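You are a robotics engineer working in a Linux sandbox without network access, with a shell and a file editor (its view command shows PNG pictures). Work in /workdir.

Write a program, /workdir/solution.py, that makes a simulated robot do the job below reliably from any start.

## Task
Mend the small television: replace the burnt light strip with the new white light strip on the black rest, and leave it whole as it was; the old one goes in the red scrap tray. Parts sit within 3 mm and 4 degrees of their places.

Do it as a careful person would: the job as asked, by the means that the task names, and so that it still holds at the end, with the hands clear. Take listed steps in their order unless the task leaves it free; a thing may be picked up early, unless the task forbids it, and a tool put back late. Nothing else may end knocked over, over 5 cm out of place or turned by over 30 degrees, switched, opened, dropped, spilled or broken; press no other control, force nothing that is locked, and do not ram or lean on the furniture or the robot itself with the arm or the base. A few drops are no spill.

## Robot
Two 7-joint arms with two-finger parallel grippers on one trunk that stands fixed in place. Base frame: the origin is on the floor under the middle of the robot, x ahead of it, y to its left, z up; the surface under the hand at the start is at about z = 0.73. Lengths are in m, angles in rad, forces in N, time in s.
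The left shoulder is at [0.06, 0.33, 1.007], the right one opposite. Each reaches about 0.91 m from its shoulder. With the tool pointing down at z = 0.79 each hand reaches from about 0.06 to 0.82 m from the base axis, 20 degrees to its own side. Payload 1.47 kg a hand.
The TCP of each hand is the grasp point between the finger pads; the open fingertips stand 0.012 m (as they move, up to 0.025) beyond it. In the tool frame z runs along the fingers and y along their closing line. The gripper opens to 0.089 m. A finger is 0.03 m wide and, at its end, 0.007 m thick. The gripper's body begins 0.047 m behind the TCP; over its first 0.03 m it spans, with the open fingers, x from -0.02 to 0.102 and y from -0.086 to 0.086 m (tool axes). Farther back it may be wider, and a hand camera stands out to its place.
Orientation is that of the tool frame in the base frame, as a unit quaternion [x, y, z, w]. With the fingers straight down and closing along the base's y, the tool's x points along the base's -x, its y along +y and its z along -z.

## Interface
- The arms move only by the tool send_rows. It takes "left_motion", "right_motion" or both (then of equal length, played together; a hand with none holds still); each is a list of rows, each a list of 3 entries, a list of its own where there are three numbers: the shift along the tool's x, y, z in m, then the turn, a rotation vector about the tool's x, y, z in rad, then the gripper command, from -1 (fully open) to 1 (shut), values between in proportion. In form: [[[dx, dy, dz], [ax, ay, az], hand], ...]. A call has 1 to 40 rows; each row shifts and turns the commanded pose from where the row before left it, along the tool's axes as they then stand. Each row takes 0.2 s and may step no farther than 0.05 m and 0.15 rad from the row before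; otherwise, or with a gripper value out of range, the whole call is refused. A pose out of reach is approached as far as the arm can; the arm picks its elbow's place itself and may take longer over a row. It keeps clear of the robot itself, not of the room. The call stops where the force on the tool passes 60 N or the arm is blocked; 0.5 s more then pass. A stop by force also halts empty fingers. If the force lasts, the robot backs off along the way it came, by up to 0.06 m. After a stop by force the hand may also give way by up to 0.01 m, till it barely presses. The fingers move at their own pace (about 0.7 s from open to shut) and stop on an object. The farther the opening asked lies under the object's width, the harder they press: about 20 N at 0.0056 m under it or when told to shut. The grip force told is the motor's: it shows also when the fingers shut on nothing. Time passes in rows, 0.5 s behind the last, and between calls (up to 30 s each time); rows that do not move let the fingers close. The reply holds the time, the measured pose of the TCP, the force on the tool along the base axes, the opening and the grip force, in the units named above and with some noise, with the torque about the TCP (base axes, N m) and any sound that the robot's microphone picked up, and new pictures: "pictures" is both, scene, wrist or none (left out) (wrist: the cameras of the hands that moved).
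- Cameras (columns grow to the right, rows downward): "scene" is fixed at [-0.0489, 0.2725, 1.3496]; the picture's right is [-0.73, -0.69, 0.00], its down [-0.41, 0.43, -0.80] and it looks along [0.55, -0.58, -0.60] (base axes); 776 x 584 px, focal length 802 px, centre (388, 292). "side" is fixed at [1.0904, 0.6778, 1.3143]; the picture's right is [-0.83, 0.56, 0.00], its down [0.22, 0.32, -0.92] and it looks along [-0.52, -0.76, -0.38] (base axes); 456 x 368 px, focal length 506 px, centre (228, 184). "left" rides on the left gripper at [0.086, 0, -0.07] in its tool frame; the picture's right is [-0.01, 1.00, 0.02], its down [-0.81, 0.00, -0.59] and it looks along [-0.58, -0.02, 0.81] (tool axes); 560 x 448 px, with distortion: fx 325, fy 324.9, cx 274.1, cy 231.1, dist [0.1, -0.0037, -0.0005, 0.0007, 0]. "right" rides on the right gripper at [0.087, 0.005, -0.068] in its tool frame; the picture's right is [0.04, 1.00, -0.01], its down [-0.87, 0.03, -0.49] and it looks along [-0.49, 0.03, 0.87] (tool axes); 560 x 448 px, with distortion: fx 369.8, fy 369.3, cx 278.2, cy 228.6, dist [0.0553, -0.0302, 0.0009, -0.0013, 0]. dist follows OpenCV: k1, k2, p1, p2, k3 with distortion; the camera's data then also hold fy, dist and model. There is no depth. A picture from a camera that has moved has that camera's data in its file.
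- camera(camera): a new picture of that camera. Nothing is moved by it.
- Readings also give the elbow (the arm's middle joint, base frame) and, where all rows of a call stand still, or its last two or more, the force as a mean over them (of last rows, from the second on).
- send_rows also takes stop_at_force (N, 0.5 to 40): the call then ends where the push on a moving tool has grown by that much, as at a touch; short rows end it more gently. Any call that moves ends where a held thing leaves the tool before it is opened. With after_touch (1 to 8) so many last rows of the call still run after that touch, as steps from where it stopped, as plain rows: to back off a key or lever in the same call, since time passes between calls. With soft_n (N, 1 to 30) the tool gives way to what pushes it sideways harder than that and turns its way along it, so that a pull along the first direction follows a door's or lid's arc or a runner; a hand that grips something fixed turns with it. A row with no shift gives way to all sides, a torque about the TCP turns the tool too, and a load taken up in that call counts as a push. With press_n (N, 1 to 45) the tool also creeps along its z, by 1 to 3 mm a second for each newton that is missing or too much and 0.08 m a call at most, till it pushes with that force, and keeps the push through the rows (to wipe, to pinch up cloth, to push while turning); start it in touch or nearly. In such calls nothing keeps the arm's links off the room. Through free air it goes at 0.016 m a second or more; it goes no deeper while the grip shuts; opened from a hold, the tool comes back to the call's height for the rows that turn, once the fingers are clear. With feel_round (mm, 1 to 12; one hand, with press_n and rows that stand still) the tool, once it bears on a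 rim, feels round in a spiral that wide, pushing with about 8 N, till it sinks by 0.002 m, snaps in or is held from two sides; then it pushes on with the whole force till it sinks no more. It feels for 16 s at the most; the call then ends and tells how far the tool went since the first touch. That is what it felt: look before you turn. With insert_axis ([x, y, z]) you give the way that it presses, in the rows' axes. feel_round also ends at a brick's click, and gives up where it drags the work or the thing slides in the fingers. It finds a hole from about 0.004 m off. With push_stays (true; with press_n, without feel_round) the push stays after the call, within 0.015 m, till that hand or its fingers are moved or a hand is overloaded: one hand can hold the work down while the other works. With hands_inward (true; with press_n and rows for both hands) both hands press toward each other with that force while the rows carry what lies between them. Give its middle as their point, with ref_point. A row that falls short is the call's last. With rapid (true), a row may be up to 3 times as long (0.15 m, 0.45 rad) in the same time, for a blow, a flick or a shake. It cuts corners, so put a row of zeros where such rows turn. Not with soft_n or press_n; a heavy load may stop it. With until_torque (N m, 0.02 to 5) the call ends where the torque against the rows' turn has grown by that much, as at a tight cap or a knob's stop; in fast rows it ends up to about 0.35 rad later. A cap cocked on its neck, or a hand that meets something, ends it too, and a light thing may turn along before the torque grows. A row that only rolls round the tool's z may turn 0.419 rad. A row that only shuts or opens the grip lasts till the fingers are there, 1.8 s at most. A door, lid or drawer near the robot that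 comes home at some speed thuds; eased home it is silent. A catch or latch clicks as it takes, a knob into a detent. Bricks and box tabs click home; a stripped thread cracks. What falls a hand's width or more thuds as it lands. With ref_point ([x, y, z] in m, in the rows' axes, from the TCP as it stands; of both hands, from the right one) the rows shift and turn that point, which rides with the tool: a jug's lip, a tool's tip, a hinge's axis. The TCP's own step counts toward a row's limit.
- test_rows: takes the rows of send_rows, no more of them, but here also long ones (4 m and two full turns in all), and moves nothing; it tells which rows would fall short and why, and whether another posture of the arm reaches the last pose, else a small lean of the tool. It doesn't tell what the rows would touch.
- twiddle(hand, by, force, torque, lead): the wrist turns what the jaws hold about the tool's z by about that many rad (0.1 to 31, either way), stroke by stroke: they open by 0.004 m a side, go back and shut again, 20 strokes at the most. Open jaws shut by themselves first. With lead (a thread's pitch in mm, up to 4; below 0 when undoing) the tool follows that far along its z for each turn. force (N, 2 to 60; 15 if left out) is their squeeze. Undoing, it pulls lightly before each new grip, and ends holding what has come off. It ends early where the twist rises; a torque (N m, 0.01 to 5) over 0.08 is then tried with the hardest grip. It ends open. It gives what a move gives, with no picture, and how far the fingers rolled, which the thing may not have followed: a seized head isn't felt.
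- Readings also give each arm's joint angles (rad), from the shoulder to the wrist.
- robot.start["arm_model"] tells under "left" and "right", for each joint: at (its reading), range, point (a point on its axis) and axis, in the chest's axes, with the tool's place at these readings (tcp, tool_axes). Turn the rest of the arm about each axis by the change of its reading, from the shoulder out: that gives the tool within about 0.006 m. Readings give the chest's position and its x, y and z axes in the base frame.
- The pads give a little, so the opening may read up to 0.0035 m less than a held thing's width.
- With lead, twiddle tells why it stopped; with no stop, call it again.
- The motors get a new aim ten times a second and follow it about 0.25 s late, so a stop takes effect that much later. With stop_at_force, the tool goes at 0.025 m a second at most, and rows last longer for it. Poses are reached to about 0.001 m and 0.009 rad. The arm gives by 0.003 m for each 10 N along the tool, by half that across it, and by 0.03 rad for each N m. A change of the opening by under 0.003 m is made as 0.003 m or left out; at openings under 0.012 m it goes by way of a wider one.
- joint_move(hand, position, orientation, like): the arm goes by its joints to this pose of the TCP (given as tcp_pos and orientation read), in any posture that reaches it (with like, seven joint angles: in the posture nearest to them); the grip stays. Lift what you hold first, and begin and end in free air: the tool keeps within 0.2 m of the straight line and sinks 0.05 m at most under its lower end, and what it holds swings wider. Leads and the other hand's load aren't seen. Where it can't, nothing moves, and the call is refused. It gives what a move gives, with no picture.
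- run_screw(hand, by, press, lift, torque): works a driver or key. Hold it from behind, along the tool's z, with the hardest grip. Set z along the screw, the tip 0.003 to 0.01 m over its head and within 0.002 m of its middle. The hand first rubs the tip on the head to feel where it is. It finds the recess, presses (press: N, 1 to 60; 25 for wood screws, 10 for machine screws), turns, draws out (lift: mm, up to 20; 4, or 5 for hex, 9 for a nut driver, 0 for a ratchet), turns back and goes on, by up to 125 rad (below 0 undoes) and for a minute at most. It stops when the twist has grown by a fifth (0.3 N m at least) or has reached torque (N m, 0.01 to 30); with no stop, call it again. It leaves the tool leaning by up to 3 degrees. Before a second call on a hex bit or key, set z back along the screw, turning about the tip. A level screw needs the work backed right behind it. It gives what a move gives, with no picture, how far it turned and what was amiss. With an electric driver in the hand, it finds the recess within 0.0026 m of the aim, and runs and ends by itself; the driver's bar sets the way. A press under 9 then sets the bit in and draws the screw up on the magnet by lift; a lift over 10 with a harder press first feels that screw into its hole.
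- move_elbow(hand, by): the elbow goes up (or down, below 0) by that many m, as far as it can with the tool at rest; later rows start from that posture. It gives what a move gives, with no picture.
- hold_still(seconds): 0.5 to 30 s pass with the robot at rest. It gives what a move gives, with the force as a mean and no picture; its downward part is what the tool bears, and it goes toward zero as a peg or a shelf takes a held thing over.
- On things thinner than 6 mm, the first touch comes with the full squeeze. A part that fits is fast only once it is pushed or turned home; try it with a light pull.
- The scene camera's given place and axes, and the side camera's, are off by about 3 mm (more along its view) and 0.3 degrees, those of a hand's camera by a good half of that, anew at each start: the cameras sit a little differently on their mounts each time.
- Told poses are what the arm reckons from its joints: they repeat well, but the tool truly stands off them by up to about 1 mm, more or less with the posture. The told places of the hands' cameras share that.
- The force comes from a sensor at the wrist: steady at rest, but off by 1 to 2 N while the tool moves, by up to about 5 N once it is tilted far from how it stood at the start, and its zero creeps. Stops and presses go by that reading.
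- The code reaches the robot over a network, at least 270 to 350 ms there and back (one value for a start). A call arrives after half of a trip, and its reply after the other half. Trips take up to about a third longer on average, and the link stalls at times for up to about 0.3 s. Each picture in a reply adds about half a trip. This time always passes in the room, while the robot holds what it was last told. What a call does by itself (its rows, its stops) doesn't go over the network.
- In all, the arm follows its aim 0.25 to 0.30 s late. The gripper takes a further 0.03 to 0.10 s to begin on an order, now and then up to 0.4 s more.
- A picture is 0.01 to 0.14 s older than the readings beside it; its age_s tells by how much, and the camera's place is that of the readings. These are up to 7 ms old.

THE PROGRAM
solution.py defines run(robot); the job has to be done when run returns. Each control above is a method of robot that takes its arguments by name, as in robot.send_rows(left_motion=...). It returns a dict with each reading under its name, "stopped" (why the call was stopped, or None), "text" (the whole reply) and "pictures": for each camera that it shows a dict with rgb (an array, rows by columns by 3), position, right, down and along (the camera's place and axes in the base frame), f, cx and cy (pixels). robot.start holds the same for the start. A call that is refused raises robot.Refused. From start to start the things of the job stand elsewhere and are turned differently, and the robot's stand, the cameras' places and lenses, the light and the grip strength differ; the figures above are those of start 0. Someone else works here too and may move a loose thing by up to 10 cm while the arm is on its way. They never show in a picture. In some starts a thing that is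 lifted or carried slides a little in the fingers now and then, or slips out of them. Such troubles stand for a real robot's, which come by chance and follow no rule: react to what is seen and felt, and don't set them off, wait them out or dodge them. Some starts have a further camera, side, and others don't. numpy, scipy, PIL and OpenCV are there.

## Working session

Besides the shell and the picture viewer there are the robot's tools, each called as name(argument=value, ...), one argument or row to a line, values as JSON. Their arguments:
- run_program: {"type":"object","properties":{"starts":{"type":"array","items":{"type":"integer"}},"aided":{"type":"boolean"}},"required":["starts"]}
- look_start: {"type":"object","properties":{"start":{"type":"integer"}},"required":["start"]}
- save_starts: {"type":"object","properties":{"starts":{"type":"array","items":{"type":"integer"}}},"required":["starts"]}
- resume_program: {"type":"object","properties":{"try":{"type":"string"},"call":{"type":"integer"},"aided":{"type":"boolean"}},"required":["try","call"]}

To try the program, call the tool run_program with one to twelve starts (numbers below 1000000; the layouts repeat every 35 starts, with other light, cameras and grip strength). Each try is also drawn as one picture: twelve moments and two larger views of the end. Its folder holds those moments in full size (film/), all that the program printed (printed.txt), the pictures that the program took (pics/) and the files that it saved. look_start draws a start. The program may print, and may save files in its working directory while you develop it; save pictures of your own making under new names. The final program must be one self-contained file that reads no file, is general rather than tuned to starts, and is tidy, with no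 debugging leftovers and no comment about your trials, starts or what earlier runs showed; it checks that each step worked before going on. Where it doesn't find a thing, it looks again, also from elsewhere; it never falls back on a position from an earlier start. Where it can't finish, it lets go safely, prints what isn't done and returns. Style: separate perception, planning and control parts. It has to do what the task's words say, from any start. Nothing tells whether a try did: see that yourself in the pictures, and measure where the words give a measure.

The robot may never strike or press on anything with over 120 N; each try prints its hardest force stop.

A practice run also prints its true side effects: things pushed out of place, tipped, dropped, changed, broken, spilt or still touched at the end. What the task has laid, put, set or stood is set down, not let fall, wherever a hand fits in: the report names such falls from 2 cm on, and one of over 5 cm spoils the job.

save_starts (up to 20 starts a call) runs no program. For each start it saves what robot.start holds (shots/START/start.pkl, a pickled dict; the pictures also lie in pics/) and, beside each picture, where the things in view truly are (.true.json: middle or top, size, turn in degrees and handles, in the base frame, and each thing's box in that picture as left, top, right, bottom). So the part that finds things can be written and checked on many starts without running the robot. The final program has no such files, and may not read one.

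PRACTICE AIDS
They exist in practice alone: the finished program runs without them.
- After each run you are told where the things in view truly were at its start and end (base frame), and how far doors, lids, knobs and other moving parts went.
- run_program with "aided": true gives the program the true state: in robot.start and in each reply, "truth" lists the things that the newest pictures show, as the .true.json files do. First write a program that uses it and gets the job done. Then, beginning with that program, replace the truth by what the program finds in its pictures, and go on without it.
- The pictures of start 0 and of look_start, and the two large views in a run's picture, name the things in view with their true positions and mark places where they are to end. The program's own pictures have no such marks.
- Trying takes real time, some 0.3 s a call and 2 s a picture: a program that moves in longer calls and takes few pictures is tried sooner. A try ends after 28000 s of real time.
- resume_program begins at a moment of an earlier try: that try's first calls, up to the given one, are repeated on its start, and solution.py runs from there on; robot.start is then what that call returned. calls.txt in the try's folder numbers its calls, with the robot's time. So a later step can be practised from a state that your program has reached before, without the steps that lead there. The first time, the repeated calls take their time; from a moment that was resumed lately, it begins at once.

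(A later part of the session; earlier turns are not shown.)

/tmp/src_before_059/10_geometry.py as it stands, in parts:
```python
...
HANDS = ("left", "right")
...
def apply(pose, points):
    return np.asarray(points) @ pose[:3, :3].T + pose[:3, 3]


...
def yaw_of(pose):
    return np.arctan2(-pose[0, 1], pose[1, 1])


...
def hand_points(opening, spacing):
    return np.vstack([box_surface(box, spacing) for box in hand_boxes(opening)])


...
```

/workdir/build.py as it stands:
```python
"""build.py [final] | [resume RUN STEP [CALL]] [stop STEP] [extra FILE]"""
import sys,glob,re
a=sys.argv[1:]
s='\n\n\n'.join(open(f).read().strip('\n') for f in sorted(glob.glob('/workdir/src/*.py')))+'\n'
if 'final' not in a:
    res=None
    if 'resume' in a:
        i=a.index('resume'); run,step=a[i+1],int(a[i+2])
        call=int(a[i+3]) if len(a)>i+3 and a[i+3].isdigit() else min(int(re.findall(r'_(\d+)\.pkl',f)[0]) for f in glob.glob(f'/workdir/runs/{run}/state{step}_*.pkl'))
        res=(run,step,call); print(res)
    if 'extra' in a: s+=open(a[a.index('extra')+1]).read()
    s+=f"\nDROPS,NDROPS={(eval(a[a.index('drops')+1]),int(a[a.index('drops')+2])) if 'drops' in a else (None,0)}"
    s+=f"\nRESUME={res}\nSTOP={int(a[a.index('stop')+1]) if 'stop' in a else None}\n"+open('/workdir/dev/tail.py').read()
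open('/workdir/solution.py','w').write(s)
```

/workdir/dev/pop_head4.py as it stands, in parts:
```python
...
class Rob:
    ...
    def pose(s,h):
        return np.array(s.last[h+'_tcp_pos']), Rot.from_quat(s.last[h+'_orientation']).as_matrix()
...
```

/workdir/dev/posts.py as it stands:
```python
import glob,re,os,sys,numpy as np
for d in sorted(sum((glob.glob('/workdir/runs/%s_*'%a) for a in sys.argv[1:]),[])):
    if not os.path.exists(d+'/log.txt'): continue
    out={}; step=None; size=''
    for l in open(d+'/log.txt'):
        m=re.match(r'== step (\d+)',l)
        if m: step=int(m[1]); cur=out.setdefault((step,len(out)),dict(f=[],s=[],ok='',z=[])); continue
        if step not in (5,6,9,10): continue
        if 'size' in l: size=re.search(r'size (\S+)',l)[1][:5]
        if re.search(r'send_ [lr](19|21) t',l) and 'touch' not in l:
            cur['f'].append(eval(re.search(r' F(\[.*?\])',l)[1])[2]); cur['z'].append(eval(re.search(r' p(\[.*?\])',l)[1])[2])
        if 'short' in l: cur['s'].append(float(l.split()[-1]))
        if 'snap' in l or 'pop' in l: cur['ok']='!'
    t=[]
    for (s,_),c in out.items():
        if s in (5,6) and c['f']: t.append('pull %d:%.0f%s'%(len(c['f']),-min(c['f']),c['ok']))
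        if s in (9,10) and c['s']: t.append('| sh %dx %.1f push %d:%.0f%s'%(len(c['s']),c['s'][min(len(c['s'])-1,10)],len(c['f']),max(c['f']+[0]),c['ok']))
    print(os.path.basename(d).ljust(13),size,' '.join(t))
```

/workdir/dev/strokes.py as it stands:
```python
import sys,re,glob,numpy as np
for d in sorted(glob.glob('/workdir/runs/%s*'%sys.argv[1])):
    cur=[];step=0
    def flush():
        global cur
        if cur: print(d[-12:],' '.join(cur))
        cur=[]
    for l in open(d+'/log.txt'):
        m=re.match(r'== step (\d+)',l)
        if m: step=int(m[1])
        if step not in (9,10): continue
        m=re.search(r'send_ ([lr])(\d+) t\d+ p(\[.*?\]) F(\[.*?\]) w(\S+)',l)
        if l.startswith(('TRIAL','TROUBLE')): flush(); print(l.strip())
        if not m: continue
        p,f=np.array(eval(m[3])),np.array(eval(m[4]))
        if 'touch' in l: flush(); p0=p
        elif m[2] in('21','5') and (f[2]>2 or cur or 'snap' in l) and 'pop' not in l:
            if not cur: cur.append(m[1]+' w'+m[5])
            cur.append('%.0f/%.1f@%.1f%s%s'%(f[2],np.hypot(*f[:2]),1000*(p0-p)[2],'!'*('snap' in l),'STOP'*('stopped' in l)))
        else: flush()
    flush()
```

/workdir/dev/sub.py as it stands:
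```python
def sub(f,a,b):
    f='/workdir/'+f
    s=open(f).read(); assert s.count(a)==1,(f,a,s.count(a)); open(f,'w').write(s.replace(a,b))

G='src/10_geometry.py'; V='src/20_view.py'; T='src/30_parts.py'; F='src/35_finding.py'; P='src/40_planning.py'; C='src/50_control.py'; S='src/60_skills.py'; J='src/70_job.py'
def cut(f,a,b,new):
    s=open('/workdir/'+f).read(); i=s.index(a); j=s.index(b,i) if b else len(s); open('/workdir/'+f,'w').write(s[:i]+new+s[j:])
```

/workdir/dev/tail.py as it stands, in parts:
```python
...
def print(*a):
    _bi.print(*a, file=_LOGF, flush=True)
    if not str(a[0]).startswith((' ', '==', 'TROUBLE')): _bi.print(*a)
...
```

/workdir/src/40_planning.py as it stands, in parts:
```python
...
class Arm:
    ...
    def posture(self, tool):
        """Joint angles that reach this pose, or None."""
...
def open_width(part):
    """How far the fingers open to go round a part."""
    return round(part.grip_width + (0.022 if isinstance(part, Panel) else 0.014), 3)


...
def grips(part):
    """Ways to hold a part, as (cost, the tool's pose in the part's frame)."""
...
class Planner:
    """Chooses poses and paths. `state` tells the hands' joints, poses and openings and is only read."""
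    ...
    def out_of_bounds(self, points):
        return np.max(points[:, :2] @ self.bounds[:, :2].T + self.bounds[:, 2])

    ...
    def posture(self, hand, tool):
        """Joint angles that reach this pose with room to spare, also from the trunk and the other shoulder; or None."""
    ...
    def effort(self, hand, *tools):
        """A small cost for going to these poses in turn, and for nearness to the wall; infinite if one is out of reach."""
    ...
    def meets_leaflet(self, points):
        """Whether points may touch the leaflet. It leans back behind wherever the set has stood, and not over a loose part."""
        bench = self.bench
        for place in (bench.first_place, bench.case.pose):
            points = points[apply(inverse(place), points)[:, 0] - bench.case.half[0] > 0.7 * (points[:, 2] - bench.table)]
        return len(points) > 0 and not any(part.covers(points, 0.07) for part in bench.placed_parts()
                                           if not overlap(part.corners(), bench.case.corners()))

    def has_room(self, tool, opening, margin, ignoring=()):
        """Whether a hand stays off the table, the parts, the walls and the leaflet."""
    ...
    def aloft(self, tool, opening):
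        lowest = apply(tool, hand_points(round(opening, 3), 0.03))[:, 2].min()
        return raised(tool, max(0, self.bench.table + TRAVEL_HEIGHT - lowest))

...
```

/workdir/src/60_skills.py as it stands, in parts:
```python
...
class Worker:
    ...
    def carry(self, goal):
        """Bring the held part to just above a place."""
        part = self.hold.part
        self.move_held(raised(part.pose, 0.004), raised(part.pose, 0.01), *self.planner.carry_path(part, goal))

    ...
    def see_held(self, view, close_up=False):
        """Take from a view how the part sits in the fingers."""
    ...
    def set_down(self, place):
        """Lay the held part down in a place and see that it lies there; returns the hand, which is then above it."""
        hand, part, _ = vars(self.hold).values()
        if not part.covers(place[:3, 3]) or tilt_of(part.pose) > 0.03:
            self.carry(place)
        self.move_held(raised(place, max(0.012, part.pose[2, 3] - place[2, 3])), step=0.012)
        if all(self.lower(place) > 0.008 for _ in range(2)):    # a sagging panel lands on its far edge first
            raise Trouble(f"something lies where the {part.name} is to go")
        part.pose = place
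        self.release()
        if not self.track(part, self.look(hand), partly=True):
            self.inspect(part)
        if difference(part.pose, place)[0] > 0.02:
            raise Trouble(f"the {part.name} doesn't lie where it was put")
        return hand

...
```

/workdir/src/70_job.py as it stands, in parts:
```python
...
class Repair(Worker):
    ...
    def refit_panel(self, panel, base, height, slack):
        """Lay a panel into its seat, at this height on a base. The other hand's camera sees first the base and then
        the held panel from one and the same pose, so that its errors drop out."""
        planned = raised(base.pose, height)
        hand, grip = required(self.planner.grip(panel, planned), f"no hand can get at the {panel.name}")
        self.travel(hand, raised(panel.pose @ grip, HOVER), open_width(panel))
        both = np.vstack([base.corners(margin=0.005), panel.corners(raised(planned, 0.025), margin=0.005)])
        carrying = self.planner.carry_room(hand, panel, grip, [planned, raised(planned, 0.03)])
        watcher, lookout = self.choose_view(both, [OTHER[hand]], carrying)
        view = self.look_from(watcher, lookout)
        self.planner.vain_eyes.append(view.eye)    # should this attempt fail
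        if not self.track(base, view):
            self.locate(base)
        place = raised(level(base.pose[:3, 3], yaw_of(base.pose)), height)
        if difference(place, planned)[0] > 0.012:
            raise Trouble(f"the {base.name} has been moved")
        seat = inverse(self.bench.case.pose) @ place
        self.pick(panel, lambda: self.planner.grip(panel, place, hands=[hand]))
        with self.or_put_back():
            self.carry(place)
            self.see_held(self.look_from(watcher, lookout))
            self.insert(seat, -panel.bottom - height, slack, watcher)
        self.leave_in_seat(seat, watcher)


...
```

```bash
cd /workdir && cat > /tmp/x.py <<'E'
_grip=Planner.grip
def grip(pl,part,*places,hands=HANDS):
    r=_grip(pl,part,*places,hands=hands)
    if r is None:
        why=set()
        for c,g in grips(part):
            for h in HANDS:
                t=part.pose@g; op=open_width(part); u=places[0]@g
                if pl.arms[h].posture(t) is None: k='ik0'
                elif pl.posture(h,t) is None: k='post0'
                elif pl.arms[h].posture(u) is None: k='ik1'
                elif pl.posture(h,u) is None: k='post1'
                elif pl.effort(h,pl.aloft(t,op),t,pl.aloft(u,op),u)==np.inf: k='aloft/roll'
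                elif any(pl.meets_leaflet(apply(x,hand_points(op,0.006))) for x in (t,u)): k='leaflet'
                elif any(pl.out_of_bounds(apply(x,hand_points(op,0.006)))>0.08 for x in (t,u)): k='oob'
                elif not all(pl.has_room(x,op,0.001,[part]) for x in (t,u)): k='parts'
                else: k='crowd'
                why.add(h[0]+':'+k)
        print(part.pose[:2,3].round(2),round(np.degrees(yaw_of(part.pose))),'->',places[0][:2,3].round(2),round(np.degrees(yaw_of(places[0]))),sorted(why))
    return r
Planner.grip=grip
E
X=/tmp/x.py OMP_NUM_THREADS=1 timeout 560 python dev/moved.py 12:screen 12:case 2>&1 | tail -14
```

```text
[ 0.81 -0.48] -104 -> [ 0.74 -0.18] -18 ['l:ik0', 'r:ik0', 'r:post0']
[ 0.84 -0.14] -48 -> [ 0.6  -0.45] -41 ['l:ik0', 'r:ik0']
[0.77 0.07] -13 -> [ 0.64 -0.28] -9 ['l:ik0', 'l:ik1', 'r:aloft/roll', 'r:ik0']
[0.73 0.13] -12 -> [ 0.64 -0.28] -9 ['l:ik0', 'l:ik1', 'r:aloft/roll', 'r:ik0']
[0.8 0.1] 64 -> [ 0.7 -0.2] -20 ['l:ik0', 'l:ik1', 'r:ik0']
[0.76 0.15] 65 -> [ 0.7 -0.2] -20 ['l:ik0', 'l:ik1', 'r:ik0']
12:screen states 32 n 166 bad 6 5 s [('start771', 11, [0.77, 0.07]), ('start771', 56, [0.73, 0.13]), ('start58', 11, [0.8, 0.1]), ('start58', 56, [0.76, 0.15]), ('start30', 326, [0.81, -0.48]), ('start732', 11, [0.84, -0.14])]
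[0.71 0.08] 70 -> [ 0.62 -0.15] -31 ['l:ik0', 'l:ik1', 'l:parts', 'r:aloft/roll', 'r:ik0', 'r:parts', 'r:post1']
[0.73 0.2 ] -8 -> [ 0.78 -0.09] -15 ['l:ik0', 'l:ik1', 'r:ik0']
[0.73 0.2 ] -8 -> [ 0.71 -0.19] -18 ['l:ik0', 'l:ik1', 'r:ik0']
[0.73 0.2 ] -8 -> [ 0.77 -0.15] -21 ['l:ik0', 'l:ik1', 'r:ik0']
12:case states 32 n 130 bad 4 7 s [('start52', 11, [0.78, -0.09]), ('start52', 281, [0.71, -0.19]), ('start52', 326, [0.77, -0.15]), ('start58', 146, [0.62, -0.15])]
```

```bash
cd /workdir && grep "== step" runs/066_start774/log.txt; python dev/posts.py 066; python dev/strokes.py 066; for s in 774 775 776 724; do sed -n '1,/== step 1 /p' runs/066_start$s/log.txt | grep -v "send_\|joint" | cut -c1-160; done; python build.py
```

```text
== step 0 find the television: call 0 t0 cpu 0
== step 0 find the television: call 7 t17 cpu 7
== step 1 find the new strip and the scrap tray: call 12 t26 cpu 11
== step 2 take off the screen: call 12 t26 cpu 17
== step 3 take off the diffuser: call 62 t145 cpu 25
== step 4 tell which strip is burnt: call 79 t181 cpu 27
== step 5 pull the first post: call 82 t186 cpu 28
== step 6 pull the second post: call 98 t220 cpu 28
== step 7 put the burnt strip in the scrap tray: call 112 t250 cpu 29
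== step 8 fit the new strip: call 134 t292 cpu 32
== step 9 press on the first post: call 154 t324 cpu 34
== step 10 press on the second post: call 203 t435 cpu 34
== step 11 put back the diffuser: call 250 t536 cpu 35
== step 12 put back the screen: call 272 t570 cpu 36
066_start710  1.058 pull 1:-1! pull 1:-1! | sh 1x 4.5 push 3:5! | sh 1x 4.3 push 3:3!
066_start724  0.967 pull 2:5! pull 2:5! | sh 11x 6.7 push 12:18! | sh 11x 6.3 push 9:16!
066_start732  0.989 pull 1:-1! pull 1:-1! | sh 1x 5.4 push 3:3! | sh 1x 4.5 push 3:4!
066_start770  0.992 pull 1:-1! pull 1:-3! | sh 1x 4.1 push 3:3! | sh 1x 4.6 push 3:4!
066_start771  1.045 pull 1:-1! pull 1:-1! | sh 1x 5.6 push 4:6! | sh 1x 5.1 push 4:5!
066_start772  1.028 pull 1:-2! pull 1:-2! | sh 1x 4.4 push 4:6! | sh 1x 4.2 push 4:5!
066_start773  1.079 pull 1:-0! pull 1:-0! | sh 1x 4.2 push 2:1! | sh 1x 3.8 push 2:1!
066_start774  0.939 pull 2:4! pull 2:4! | sh 11x 5.8 push 9:17! | sh 11x 5.6 push 7:12!
066_start775  1.034 pull 1:-3! pull 1:-3! | sh 1x 4.9 push 4:6! | sh 1x 4.9 push 5:6!
066_start776  1.038 pull 2:2! pull 1:-1! | sh 1x 5.9 push 7:14! | sh 1x 6.0 push 9:18!
066_start777  0.978 pull 1:-1! pull 2:3! | sh 1x 4.9 push 3:3! | sh 1x 5.4 push 4:5!
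066_start89   1.028 pull 1:-3! pull 1:-1! | sh 1x 5.6 push 5:8! | sh 1x 4.9 push 4:5!
066_start710 r w0.0145 3/1.9@1.2 5/1.3@2.1 3/1.1@5.2!
066_start710 r w0.0145 3/1.0@0.1 3/2.1@1.4 3/1.6@4.3!
066_start724 l w0.0137 4/0.4@0.5 5/0.9@1.0 8/0.6@1.6 10/1.0@1.9 11/1.5@1.9 14/0.9@2.2 15/1.4@3.7 17/1.0@4.2 18/1.5@5.4 17/0.2@8.6 18/0.9@9.2 16/2.2@12.1!
066_start724 l w0.0137 4/1.5@0.6 5/0.4@1.0 7/1.1@1.4 10/1.1@1.8 11/0.7@1.9 12/0.2@3.3 14/1.2@3.9 16/0.9@4.2 12/1.6@8.8!
066_start732 r w0.0135 3/0.7@2.6 0/0.6@5.6!
066_start732 r w0.0135 3/0.4@1.1 4/1.3@2.4 3/0.3@5.4!
066_start770 r w0.0140 3/0.5@1.1 0/0.8@3.4 0/0.5@5.4!
066_start770 r w0.0140 3/0.5@0.6 4/0.9@1.9 3/0.8@4.7!
066_start771 r w0.0148 3/2.4@0.5 4/1.7@0.9 6/1.1@2.8 4/2.2@6.0!
066_start771 r w0.0148 3/0.3@0.5 4/1.4@0.8 5/2.8@2.6 4/0.6@5.8!
066_start772 l w0.0144 4/1.2@0.1 5/0.8@0.5 6/1.5@2.0 4/1.2@5.3!
066_start772 l w0.0144 4/0.5@0.2 4/0.7@0.6 5/1.0@2.1 5/1.1@5.2!
066_start773 l w0.0152 1/0.8@2.9!
066_start773 l w0.0152 1/0.4@2.9!
066_start774 l w0.0132 4/1.1@0.5 5/0.6@0.9 8/0.8@1.5 9/1.2@1.8 12/1.0@2.0 15/1.2@2.4 14/0.9@3.6 17/0.6@3.9 13/3.4@8.5!
066_start774 l w0.0132 4/0.4@0.5 5/0.3@0.9 8/0.4@1.3 9/0.8@1.6 11/1.4@2.9 12/0.8@3.7 9/2.9@6.6!
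066_start775 l w0.0143 3/0.9@0.4 4/1.2@0.7 6/0.4@2.2 4/1.9@5.4!
066_start775 l w0.0143 4/0.1@0.3 6/0.4@0.5 6/2.0@0.6 6/1.1@3.4 6/0.9@6.1!
066_start776 l w0.0143 4/1.4@0.7 6/0.0@1.1 9/0.2@1.5 10/0.9@1.9 13/0.5@3.4 14/0.2@3.9 10/3.6@7.0!
066_start776 l w0.0143 4/1.4@0.7 6/0.6@1.1 6/0.6@2.7 10/3.0@3.1 12/1.2@3.4 13/0.4@4.6 15/1.5@5.1 18/1.6@5.7 15/1.5@8.7!
066_start777 r w0.0137 2/1.7@0.4 3/2.0@2.2 3/0.8@5.5!
066_start777 r w0.0137 3/0.1@0.8 3/1.4@2.0 5/0.1@3.2 3/1.4@6.1!
/066_start89 l w0.0143 4/1.0@0.9 5/0.2@1.2 6/0.7@2.4 8/0.7@3.5 6/0.9@6.3!
/066_start89 l w0.0143 4/0.5@0.7 5/0.4@1.2 4/1.4@2.7 5/0.5@5.9!
== step 0 find the television: call 0 t0 cpu 0
     saw screen [0.5599 0.0826 0.79  ] [11.  0. -0.] size 0.9321 n153 0.97 moved [ 0.5 -1.8  0. ] 
     MISSED screen [ 0.7467 -0.1287  0.79  ] [-90.5   0.   -0. ] size 0.8883 n58 0.22 moved [-0.2 -0.6  0. ] 
     saw screen [0.552  0.0851 0.79  ] [10.9 -0.  -0. ] size 0.9109 n133 0.84 moved [ 0.1 -6.8  0. ] 
     saw screen [0.5511 0.0797 0.79  ] [11. -0.  0.] size 0.9361 n181 1.00 moved [ 0.4 -0.9  0. ] 
  2 look left
  4 look left
     saw screen [0.5521 0.08   0.79  ] [10.9  0.   0. ] size 0.9199 n165 0.73 moved [-4.5 -1.5 -0. ] ERR [-0.9 -1.   9.7] -0.1
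     saw screen [0.5481 0.0764 0.79  ] [11.1  0.  -0. ] size 0.9192 n191 0.92 moved [0.5 1.8 0. ] ERR [-4.9 -4.6  9.7] 0.1
     saw screen [0.5564 0.0805 0.7793] [11.  0. -0.] size 0.9475 n367 0.82 moved [-0.   0.1 -0.1] ERR [ 3.4 -0.5 -1.4] -0.0
  5 look scene
TROUBLE find the television -> it can't be measured from here
Couldn't find the television: it can't be measured from here.
== step 0 find the television: call 7 t17 cpu 7
     saw screen [0.552 0.08  0.79 ] [10.9  0.   0. ] size 0.9199 n165 0.73 moved [-3.6 -0.7 -0. ] ERR [-1.  -1.   9.7] -0.1
     saw screen [0.5481 0.0764 0.79  ] [11.1  0.  -0. ] size 0.9191 n191 0.92 moved [2.5 0.8 0. ] ERR [-4.9 -4.6  9.7] 0.1
     saw screen [0.5598 0.0825 0.79  ] [11.  0. -0.] size 0.9322 n156 1.00 moved [ 0.5 -1.8  0. ] ERR [6.8 1.5 9.1] -0.0
  9 look right
  11 look right
     saw screen [0.5574 0.0734 0.79  ] [10.5  0.  -0. ] size 0.9026 n194 0.99 moved [ 6.8 -0.4  0. ] ERR [ 4.4 -7.6 10.2] -0.5
     saw screen [0.5567 0.0758 0.79  ] [10.5  0.  -0. ] size 0.9184 n175 1.00 moved [2.2 2.5 0. ] ERR [ 3.7 -5.2  9.7] -0.5
     saw screen [0.5549 0.0794 0.7795] [10.5  0.  -0. ] size 0.9392 n385 0.99 moved [ 0.   0.2 -0.4] ERR [ 1.9 -1.6 -1.1] -0.5
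  12 look scene
== step 1 find the new strip and the scrap tray: call 12 t26 cpu 11
== step 0 find the television: call 0 t0 cpu 0
     saw screen [ 0.5852 -0.0433  0.79  ] [-12.7  -0.   -0. ] size 1.0326 n204 1.00 moved [-1.6 -0.1 -0. ] 
     MISSED screen [ 0.5351 -0.239   0.79  ] [78.2  0.   0. ] size 0.8865 n65 0.25 moved [ 3.2 -0.9  0. ] 
     saw screen [ 0.5768 -0.0453  0.79  ] [-12.9  -0.   -0. ] size 1.0352 n227 0.92 moved [ 0.  -2.1  0. ] 
     saw screen [ 0.582  -0.0454  0.79  ] [-12.8  -0.    0. ] size 1.0378 n204 1.00 moved [ 0.2 -2.2 -0. ] 
  2 look left
  4 look left
     saw screen [ 0.5774 -0.0457  0.79  ] [-13.  -0.   0.] size 1.0358 n214 0.80 moved [-2.1  2.1  0. ] ERR [1.4 0.3 1.5] 0.0
     saw screen [ 0.5772 -0.0457  0.79  ] [-12.9  -0.   -0. ] size 1.0363 n220 1.00 moved [2.6 1.  0. ] ERR [1.2 0.3 1.5] 0.1
     saw screen [ 0.5778 -0.0457  0.7889] [-13.  -0.   0.] size 1.0391 n451 0.89 moved [-0.1  0.   0.2] ERR [ 1.8  0.3 -0.2] 0.0
  5 look scene
TROUBLE find the television -> it can't be measured from here
Couldn't find the television: it can't be measured from here.
== step 0 find the television: call 7 t17 cpu 6
     saw screen [ 0.5774 -0.0457  0.79  ] [-13.   0.   0.] size 1.0358 n224 0.81 moved [-4.4 -2.5 -0. ] ERR [1.4 0.3 0.9] 0.0
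     saw screen [ 0.5772 -0.0457  0.79  ] [-12.9  -0.    0. ] size 1.0364 n230 1.00 moved [ 0.3 -2.5  0. ] ERR [1.2 0.3 0.9] 0.1
     saw screen [ 0.5852 -0.0433  0.79  ] [-12.7  -0.   -0. ] size 1.0326 n204 1.00 moved [-1.6 -0.1 -0. ] ERR [9.2 2.7 0.9] 0.3
  9 look right
  11 look right
     saw screen [ 0.5748 -0.0449  0.79  ] [-12.9  -0.    0. ] size 1.0348 n280 1.00 moved [ 0.3 -1.7 -0. ] ERR [-1.2  1.1  0.9] 0.1
     saw screen [ 0.5748 -0.0447  0.79  ] [-12.9  -0.    0. ] size 1.0348 n204 1.00 moved [ 0.3 -1.6 -0. ] ERR [-1.2  1.3  0.9] 0.1
     saw screen [ 0.5749 -0.0449  0.7903] [-12.9  -0.    0. ] size 1.0340 n481 1.00 moved [-0.   0.  -0.1] ERR [-1.1  1.1  1.3] 0.1
  12 look scene
== step 1 find the new strip and the scrap tray: call 12 t26 cpu 11
== step 0 find the television: call 0 t0 cpu 0
     saw screen [0.4839 0.0519 0.79  ] [1.4 0.  0. ] size 1.0393 n196 0.82 moved [2.1 0.1 0. ] 
     saw screen [0.4863 0.0452 0.79  ] [ 1.1 -0.   0. ] size 1.0195 n153 0.84 moved [-0.6 -1.6 -0. ] 
     saw screen [0.4838 0.0499 0.79  ] [ 1.4 -0.  -0. ] size 1.0204 n234 0.81 moved [ 0.7 -3.2  0. ] 
     saw screen [0.4869 0.0433 0.79  ] [ 1.4  0.  -0. ] size 0.9983 n187 0.91 moved [-1.3 -4.8  0. ] 
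  2 look left
  4 look left
     saw screen [0.484  0.0481 0.79  ] [ 1.2 -0.  -0. ] size 1.0227 n154 0.85 moved [2.  0.2 0. ] ERR [-3.  -0.9  5.5] 0.2
     saw screen [0.483  0.0485 0.79  ] [ 1.3 -0.  -0. ] size 1.0260 n241 0.95 moved [1.  0.6 0. ] ERR [-4.  -0.5  5.5] 0.3
     saw screen [0.4851 0.0479 0.7864] [ 1.2 -0.  -0. ] size 1.0344 n411 0.91 moved [-0.  -0.1 -0.6] ERR [-1.9 -1.1  1.4] 0.2
  5 look scene
TROUBLE find the television -> it can't be measured from here
Couldn't find the television: it can't be measured from here.
== step 0 find the television: call 8 t17 cpu 6
     saw screen [0.484  0.0481 0.79  ] [ 1.2 -0.   0. ] size 1.0227 n154 0.85 moved [0.9 0.  0. ] ERR [-3.  -0.9  5.5] 0.2
     saw screen [0.483  0.0485 0.79  ] [ 1.3 -0.  -0. ] size 1.0260 n241 0.95 moved [-0.1  0.4  0. ] ERR [-4.  -0.5  5.5] 0.3
     saw screen [0.4839 0.0519 0.79  ] [1.4 0.  0. ] size 1.0393 n196 0.82 moved [2.1 0.1 0. ] ERR [-3.1  2.9  4.9] 0.4
  10 look left
  12 look left
     saw screen [0.4876 0.0494 0.79  ] [1.3 0.  0. ] size 1.0228 n167 1.00 moved [ 1.6 -2.2  0. ] ERR [0.6 0.4 5.5] 0.3
     saw screen [0.4867 0.0509 0.79  ] [ 1.3 -0.  -0. ] size 1.0249 n195 1.00 moved [ 0.7 -0.8  0. ] ERR [-0.3  1.9  5.5] 0.3
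     saw screen [0.4856 0.0495 0.7847] [1.3 0.  0. ] size 1.0385 n377 1.00 moved [-0.1 -0.   0.2] ERR [-1.4  0.5 -0.4] 0.3
  13 look scene
== step 1 find the new strip and the scrap tray: call 13 t27 cpu 11
== step 0 find the television: call 0 t0 cpu 0
     saw screen [0.6966 0.1845 0.79  ] [33.  0.  0.] size 0.9705 n195 0.92 moved [2.2 0.2 0. ] 
     saw screen [0.7534 0.16   0.79  ] [-56.9   0.    0. ] size 0.9061 n77 1.00 moved [1.5 8.  0. ] 
     saw screen [0.6908 0.1876 0.79  ] [32.8  0.   0. ] size 0.9577 n188 0.92 moved [ 2.7 -0.5 -0. ] 
     saw screen [0.697  0.1899 0.79  ] [32.9 -0.  -0. ] size 0.9722 n204 1.00 moved [2.6 0.5 0. ] 
  2 look right
  4 look right
     saw screen [0.6925 0.1835 0.79  ] [33.1  0.  -0. ] size 0.9620 n155 0.94 moved [-0.1 -2.8 -0. ] ERR [-2.5 -0.5  5.1] 0.1
     saw screen [0.6927 0.1825 0.79  ] [33.2 -0.  -0. ] size 0.9611 n133 0.75 moved [-2.6  0.4 -0. ] ERR [-2.3 -1.5  5.1] 0.2
     saw screen [0.6936 0.1847 0.785 ] [33.1  0.  -0. ] size 0.9735 n292 0.84 moved [-0. -0.  0.] ERR [-1.4  0.7 -0.1] 0.1
  5 look scene
TROUBLE find the television -> it can't be measured from here
Couldn't find the television: it can't be measured from here.
== step 0 find the television: call 7 t17 cpu 6
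     saw screen [0.6925 0.1835 0.79  ] [33.1  0.  -0. ] size 0.9620 n155 0.94 moved [ 3.1 -0.9  0. ] ERR [-2.5 -0.5  5.1] 0.1
     saw screen [0.6927 0.1825 0.79  ] [33.2 -0.   0. ] size 0.9610 n133 0.75 moved [-1.7 -1.9 -0. ] ERR [-2.3 -1.5  5.1] 0.2
     saw screen [0.6966 0.1846 0.79  ] [33.  0.  0.] size 0.9709 n179 0.95 moved [2.2 0.2 0. ] ERR [1.6 0.6 5.1] 0.0
  9 look left
  11 look left
     saw screen [0.6908 0.1877 0.79  ] [32.8  0.   0. ] size 0.9519 n217 0.97 moved [-0.1 -4.4  0. ] ERR [-4.2  3.7  5.1] -0.2
     saw screen [0.6913 0.1864 0.79  ] [32.8  0.   0. ] size 0.9607 n175 0.92 moved [-2.4 -1.5 -0. ] ERR [-3.7  2.4  5.1] -0.2
     saw screen [0.693  0.1849 0.7854] [32.8  0.   0. ] size 0.9673 n394 0.95 moved [-0.  -0.2 -0.1] ERR [-2.   0.9  0.4] -0.2
  12 look scene
== step 1 find the new strip and the scrap tray: call 12 t29 cpu 10
```

```bash
cd /workdir && cat > /tmp/e.py <<'E'
exec(open('/workdir/dev/sub.py').read())
sub(J,"        self.planner.vain_eyes.append(view.eye)    # should this attempt fail\n","")
sub(J,"""            self.carry(place)
            self.see_held(self.look_from""","""            self.carry(place)
            self.planner.vain_eyes.append(view.eye)    # should it not go in
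            self.see_held(self.look_from""")
E
python /tmp/e.py; python build.py
```

```text
(no output)
```

run_program(
  starts=[732,724,710,89,771,778,779,780,781,782,783,784],
  aided=true,
)

```text
start 732: the program ran to its end; ended at 596 s after 283 calls; force stops 0; side effects: none; picture: runs/067_start732/film.png
truly, at the start (base frame, m): small television case middle [0.6, -0.442, 0.757], turned -131.0 degrees; white light strip middle [0.546, -0.132, 0.755], turned 63.0 degrees; silver-framed screen middle [0.6, -0.442, 0.784], turned -131.0 degrees; scrap top [0.323, -0.48, 0.742], turned -123.0 degrees; red scrap tray middle [0.323, -0.48, 0.749], turned -123.0 degrees; black rest middle [0.552, -0.145, 0.744], turned -111.0 degrees
truly, at the end (base frame, m): small television case middle [0.603, -0.451, 0.757], turned -133.0 degrees; white light strip middle [0.575, -0.425, 0.754], turned 47.0 degrees; silver-framed screen middle [0.603, -0.451, 0.784], turned -133.0 degrees; burnt light strip middle [0.324, -0.48, 0.746], turned -123.0 degrees; scrap top [0.323, -0.48, 0.742], turned -123.0 degrees; red scrap tray middle [0.323, -0.48, 0.749], turned -123.0 degrees; black rest middle [0.552, -0.145, 0.744], turned -111.0 degrees
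Couldn't take off the screen: its catch doesn't let go.
END call 283 t596 cpu 37

start 724: the program ran to its end; ended at 726 s after 339 calls; force stops 0; side effects: none; picture: runs/067_start724/film.png
truly, at the start (base frame, m): small television case middle [0.695, 0.184, 0.744], turned -57.0 degrees; white light strip middle [0.518, 0.103, 0.739], turned 142.0 degrees; silver-framed screen middle [0.695, 0.184, 0.771], turned -57.0 degrees; scrap top [0.695, -0.105, 0.73], turned -64.0 degrees; red scrap tray middle [0.695, -0.105, 0.737], turned -64.0 degrees; black rest middle [0.529, 0.118, 0.732], turned -49.0 degrees
truly, at the end (base frame, m): small television case middle [0.695, 0.187, 0.744], turned -57.0 degrees; white light strip middle [0.663, 0.167, 0.742], turned 123.0 degrees; silver-framed screen middle [0.695, 0.187, 0.771], turned -57.0 degrees; burnt light strip middle [0.696, -0.105, 0.734], turned -64.0 degrees; scrap top [0.696, -0.105, 0.73], turned -64.0 degrees
Couldn't find the television: it can't be measured from here.
Couldn't put back the screen: the screen doesn't show where it should be.
END call 339 t726 cpu 35

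start 710: the program ran to its end; ended at 534 s after 282 calls; force stops 0; side effects: none; picture: runs/067_start710/film.png
truly, at the start (base frame, m): small television case middle [0.658, -0.046, 0.742], turned -93.0 degrees; white light strip middle [0.463, 0.118, 0.739], turned 95.0 degrees; silver-framed screen middle [0.658, -0.046, 0.77], turned -93.0 degrees; scrap top [0.478, -0.214, 0.726], turned -85.0 degrees; red scrap tray middle [0.478, -0.214, 0.733], turned -85.0 degrees; black rest middle [0.466, 0.134, 0.728], turned -93.0 degrees
truly, at the end (base frame, m): small television case middle [0.659, -0.046, 0.742], turned -93.0 degrees; white light strip middle [0.699, -0.048, 0.739], turned 87.0 degrees; silver-framed screen middle [0.659, -0.046, 0.77], turned -93.0 degrees; burnt light strip middle [0.479, -0.216, 0.731], turned -85.0 degrees; scrap top [0.478, -0.214, 0.726], turned -85.0 degrees; red scrap tray middle [0.478, -0.214, 0.733], turned -85.0 degrees; black rest middle [0.466, 0.134, 0.728], turned -93.0 degrees
END call 282 t534 cpu 31

start 89: the program ran to its end; ended at 555 s after 262 calls; force stops 0; side effects: none; picture: runs/067_start89/film.png
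truly, at the start (base frame, m): small television case middle [0.678, 0.132, 0.759], turned -72.0 degrees; white light strip middle [0.464, 0.151, 0.756], turned 112.0 degrees; silver-framed screen middle [0.678, 0.132, 0.787], turned -72.0 degrees; scrap top [0.566, -0.189, 0.743], turned -83.0 degrees; red scrap tray middle [0.566, -0.189, 0.751], turned -83.0 degrees; black rest middle [0.48, 0.151, 0.745], turned -64.0 degrees
truly, at the end (base frame, m): small television case middle [0.681, 0.132, 0.759], turned -73.0 degrees; white light strip middle [0.643, 0.121, 0.756], turned 107.0 degrees; silver-framed screen middle [0.681, 0.132, 0.787], turned -72.0 degrees; burnt light strip middle [0.567, -0.19, 0.748], turned -83.0 degrees; scrap top [0.566, -0.189, 0.743], turned -83.0 degrees; red scrap tray middle [0.566, -0.189, 0.751], turned -83.0 degrees; black rest middle [0.48, 0.151, 0.745], turned -64.0 degrees
Couldn't put back the screen: the screen doesn't show where it should be.
END call 262 t554 cpu 37

start 771: the program ran to its end; ended at 492 s after 239 calls; force stops 0; side effects: none; picture: runs/067_start771/film.png
truly, at the start (base frame, m): small television case middle [0.639, -0.284, 0.755], turned -98.0 degrees; white light strip middle [0.512, -0.067, 0.752], turned 91.0 degrees; silver-framed screen middle [0.639, -0.284, 0.784], turned -98.0 degrees; scrap top [0.452, -0.355, 0.739], turned -97.0 degrees; red scrap tray middle [0.452, -0.355, 0.747], turned -97.0 degrees; black rest middle [0.507, -0.081, 0.741], turned -95.0 degrees
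truly, at the end (base frame, m): small television case middle [0.638, -0.282, 0.755], turned -99.0 degrees; white light strip middle [0.678, -0.287, 0.753], turned 81.0 degrees; silver-framed screen middle [0.638, -0.282, 0.784], turned -99.0 degrees; burnt light strip middle [0.451, -0.355, 0.744], turned -97.0 degrees; scrap top [0.452, -0.355, 0.739], turned -97.0 degrees; red scrap tray middle [0.452, -0.355, 0.747], turned -97.0 degrees; black rest middle [0.507, -0.081, 0.741], turned -95.0 degrees
END call 239 t491 cpu 28

start 778: the program ran to its end; ended at 538 s after 267 calls; force stops 0; side effects: none; picture: runs/067_start778/film.png
truly, at the start (base frame, m): small television case middle [0.584, 0.114, 0.752], turned -73.0 degrees; white light strip middle [0.383, 0.106, 0.75], turned 95.0 degrees; silver-framed screen middle [0.584, 0.114, 0.778], turned -73.0 degrees; scrap top [0.455, -0.116, 0.738], turned -73.0 degrees; red scrap tray middle [0.455, -0.116, 0.745], turned -73.0 degrees; black rest middle [0.384, 0.116, 0.74], turned -87.0 degrees; backlight leaflet middle [0.812, 0.184, 0.867], turned -76.0 degrees
truly, at the end (base frame, m): small television case middle [0.585, 0.114, 0.752], turned -72.0 degrees; white light strip middle [0.551, 0.103, 0.75], turned 108.0 degrees; silver-framed screen middle [0.585, 0.114, 0.778], turned -72.0 degrees; burnt light strip middle [0.455, -0.118, 0.743], turned -73.0 degrees; scrap top [0.455, -0.116, 0.738], turned -73.0 degrees; red scrap tray middle [0.455, -0.116, 0.745], turned -73.0 degrees; black rest middle [0.384, 0.116, 0.74], turned -87.0 degrees
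Couldn't find the television: it can't be measured from here.
END call 267 t538 cpu 31

start 779: the program ran to its end; ended at 466 s after 223 calls; force stops 0; side effects: none; picture: runs/067_start779/film.png
truly, at the start (base frame, m): small television case middle [0.713, 0.171, 0.756], turned -72.0 degrees; white light strip middle [0.523, 0.205, 0.753], turned 99.0 degrees; silver-framed screen middle [0.713, 0.171, 0.785], turned -72.0 degrees; scrap top [0.577, -0.16, 0.74], turned -76.0 degrees; red scrap tray middle [0.577, -0.16, 0.748], turned -76.0 degrees; black rest middle [0.525, 0.188, 0.742], turned -84.0 degrees
truly, at the end (base frame, m): small television case middle [0.715, 0.171, 0.756], turned -72.0 degrees; white light strip middle [0.754, 0.183, 0.754], turned 108.0 degrees; silver-framed screen middle [0.715, 0.171, 0.785], turned -72.0 degrees; burnt light strip middle [0.577, -0.161, 0.745], turned -76.0 degrees; scrap top [0.577, -0.16, 0.74], turned -76.0 degrees; black rest middle [0.525, 0.188, 0.742], turned -84.0 degrees; red scrap tray middle [0.577, -0.16, 0.748], turned -76.0 degrees
END call 223 t466 cpu 35

start 780: the program ran to its end; ended at 756 s after 398 calls; force stops 0; side effects: none; picture: runs/067_start780/film.png
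truly, at the start (base frame, m): small television case middle [0.658, -0.046, 0.742], turned -93.0 degrees; white light strip middle [0.463, 0.118, 0.739], turned 95.0 degrees; silver-framed screen middle [0.658, -0.046, 0.77], turned -93.0 degrees; scrap top [0.478, -0.214, 0.726], turned -85.0 degrees; red scrap tray middle [0.478, -0.214, 0.733], turned -85.0 degrees; black rest middle [0.466, 0.134, 0.728], turned -93.0 degrees
truly, at the end (base frame, m): small television case middle [0.657, -0.049, 0.742], turned -92.0 degrees; white light strip middle [0.697, -0.05, 0.739], turned 88.0 degrees; silver-framed screen middle [0.657, -0.049, 0.77], turned -92.0 degrees; burnt light strip middle [0.479, -0.215, 0.731], turned -84.0 degrees; scrap top [0.478, -0.214, 0.726], turned -85.0 degrees; red scrap tray middle [0.478, -0.214, 0.733], turned -85.0 degrees; black rest middle [0.466, 0.134, 0.728], turned -93.0 degrees
Couldn't press on the first post: the post is nowhere to be seen.
Couldn't put back the diffuser: the diffuser doesn't show where it should be.
Couldn't put back the diffuser: something lies where the diffuser is to go.
END call 398 t756 cpu 43

start 781: the program ran to its end; ended at 503 s after 239 calls; force stops 0; side effects: none; picture: runs/067_start781/film.png
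truly, at the start (base frame, m): small television case middle [0.625, 0.103, 0.755], turned -93.0 degrees; white light strip middle [0.443, 0.159, 0.754], turned -73.0 degrees; silver-framed screen middle [0.625, 0.103, 0.782], turned -93.0 degrees; scrap top [0.46, -0.185, 0.74], turned -87.0 degrees; black rest middle [0.443, 0.159, 0.743], turned -73.0 degrees; red scrap tray middle [0.46, -0.185, 0.747], turned -87.0 degrees
truly, at the end (base frame, m): small television case middle [0.634, 0.103, 0.755], turned -91.0 degrees; white light strip middle [0.597, 0.104, 0.753], turned -90.0 degrees; silver-framed screen middle [0.634, 0.103, 0.782], turned -90.0 degrees; burnt light strip middle [0.46, -0.185, 0.745], turned -87.0 degrees; scrap top [0.46, -0.185, 0.74], turned -87.0 degrees; red scrap tray middle [0.46, -0.185, 0.747], turned -87.0 degrees; black rest middle [0.443, 0.159, 0.743], turned -73.0 degrees
END call 239 t503 cpu 33

start 782: the program ran to its end; ended at 538 s after 248 calls; force stops 0; side effects: none; picture: runs/067_start782/film.png
truly, at the start (base frame, m): small television case middle [0.722, 0.12, 0.741], turned -85.0 degrees; white light strip middle [0.545, 0.137, 0.736], turned -90.0 degrees; silver-framed screen middle [0.722, 0.12, 0.771], turned -85.0 degrees; scrap top [0.581, -0.178, 0.725], turned -77.0 degrees; red scrap tray middle [0.581, -0.178, 0.733], turned -77.0 degrees; black rest middle [0.562, 0.118, 0.728], turned -81.0 degrees
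truly, at the end (base frame, m): small television case middle [0.72, 0.118, 0.741], turned -84.0 degrees; white light strip middle [0.68, 0.113, 0.739], turned -84.0 degrees; silver-framed screen middle [0.72, 0.118, 0.771], turned -84.0 degrees; burnt light strip middle [0.582, -0.18, 0.73], turned -77.0 degrees; scrap top [0.581, -0.178, 0.725], turned -77.0 degrees; red scrap tray middle [0.581, -0.178, 0.733], turned -77.0 degrees
END call 248 t538 cpu 31

start 783: the program ran to its end; ended at 534 s after 264 calls; force stops 0; side effects: none; picture: runs/067_start783/film.png
truly, at the start (base frame, m): small television case middle [0.523, 0.181, 0.754], turned -80.0 degrees; white light strip middle [0.353, 0.158, 0.747], turned -83.0 degrees; silver-framed screen middle [0.523, 0.181, 0.782], turned -80.0 degrees; scrap top [0.463, -0.139, 0.739], turned -90.0 degrees; red scrap tray middle [0.463, -0.139, 0.746], turned -90.0 degrees; black rest middle [0.37, 0.158, 0.74], turned -91.0 degrees
truly, at the end (base frame, m): small television case middle [0.524, 0.176, 0.754], turned -78.0 degrees; white light strip middle [0.563, 0.184, 0.752], turned -78.0 degrees; silver-framed screen middle [0.524, 0.176, 0.782], turned -78.0 degrees; burnt light strip middle [0.463, -0.138, 0.743], turned -90.0 degrees; scrap top [0.463, -0.138, 0.739], turned -90.0 degrees; red scrap tray middle [0.463, -0.138, 0.746], turned -90.0 degrees; black rest middle [0.371, 0.158, 0.74], turned -91.0 degrees
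Couldn't put back the screen: the screen isn't between the fingers.
END call 264 t534 cpu 42

start 784: the program ran to its end; ended at 736 s after 347 calls; force stops 0; side effects: none; picture: runs/067_start784/film.png
truly, at the start (base frame, m): small television case middle [0.739, -0.148, 0.749], turned -98.0 degrees; white light strip middle [0.55, -0.094, 0.747], turned -111.0 degrees; silver-framed screen middle [0.739, -0.148, 0.776], turned -98.0 degrees; scrap top [0.501, -0.401, 0.734], turned -96.0 degrees; red scrap tray middle [0.501, -0.401, 0.741], turned -96.0 degrees; black rest middle [0.559, -0.086, 0.736], turned -95.0 degrees
truly, at the end (base frame, m): small television case middle [0.746, -0.16, 0.749], turned -99.0 degrees; white light strip middle [0.708, -0.154, 0.747], turned -99.0 degrees; silver-framed screen middle [0.746, -0.16, 0.776], turned -99.0 degrees; burnt light strip middle [0.502, -0.401, 0.739], turned -96.0 degrees; scrap top [0.501, -0.401, 0.734], turned -96.0 degrees; red scrap tray middle [0.501, -0.401, 0.741], turned -96.0 degrees; black rest middle [0.559, -0.086, 0.736], turned -95.0 degrees
Couldn't put back the screen: the screen doesn't go into its seat.
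END call 347 t736 cpu 31
```

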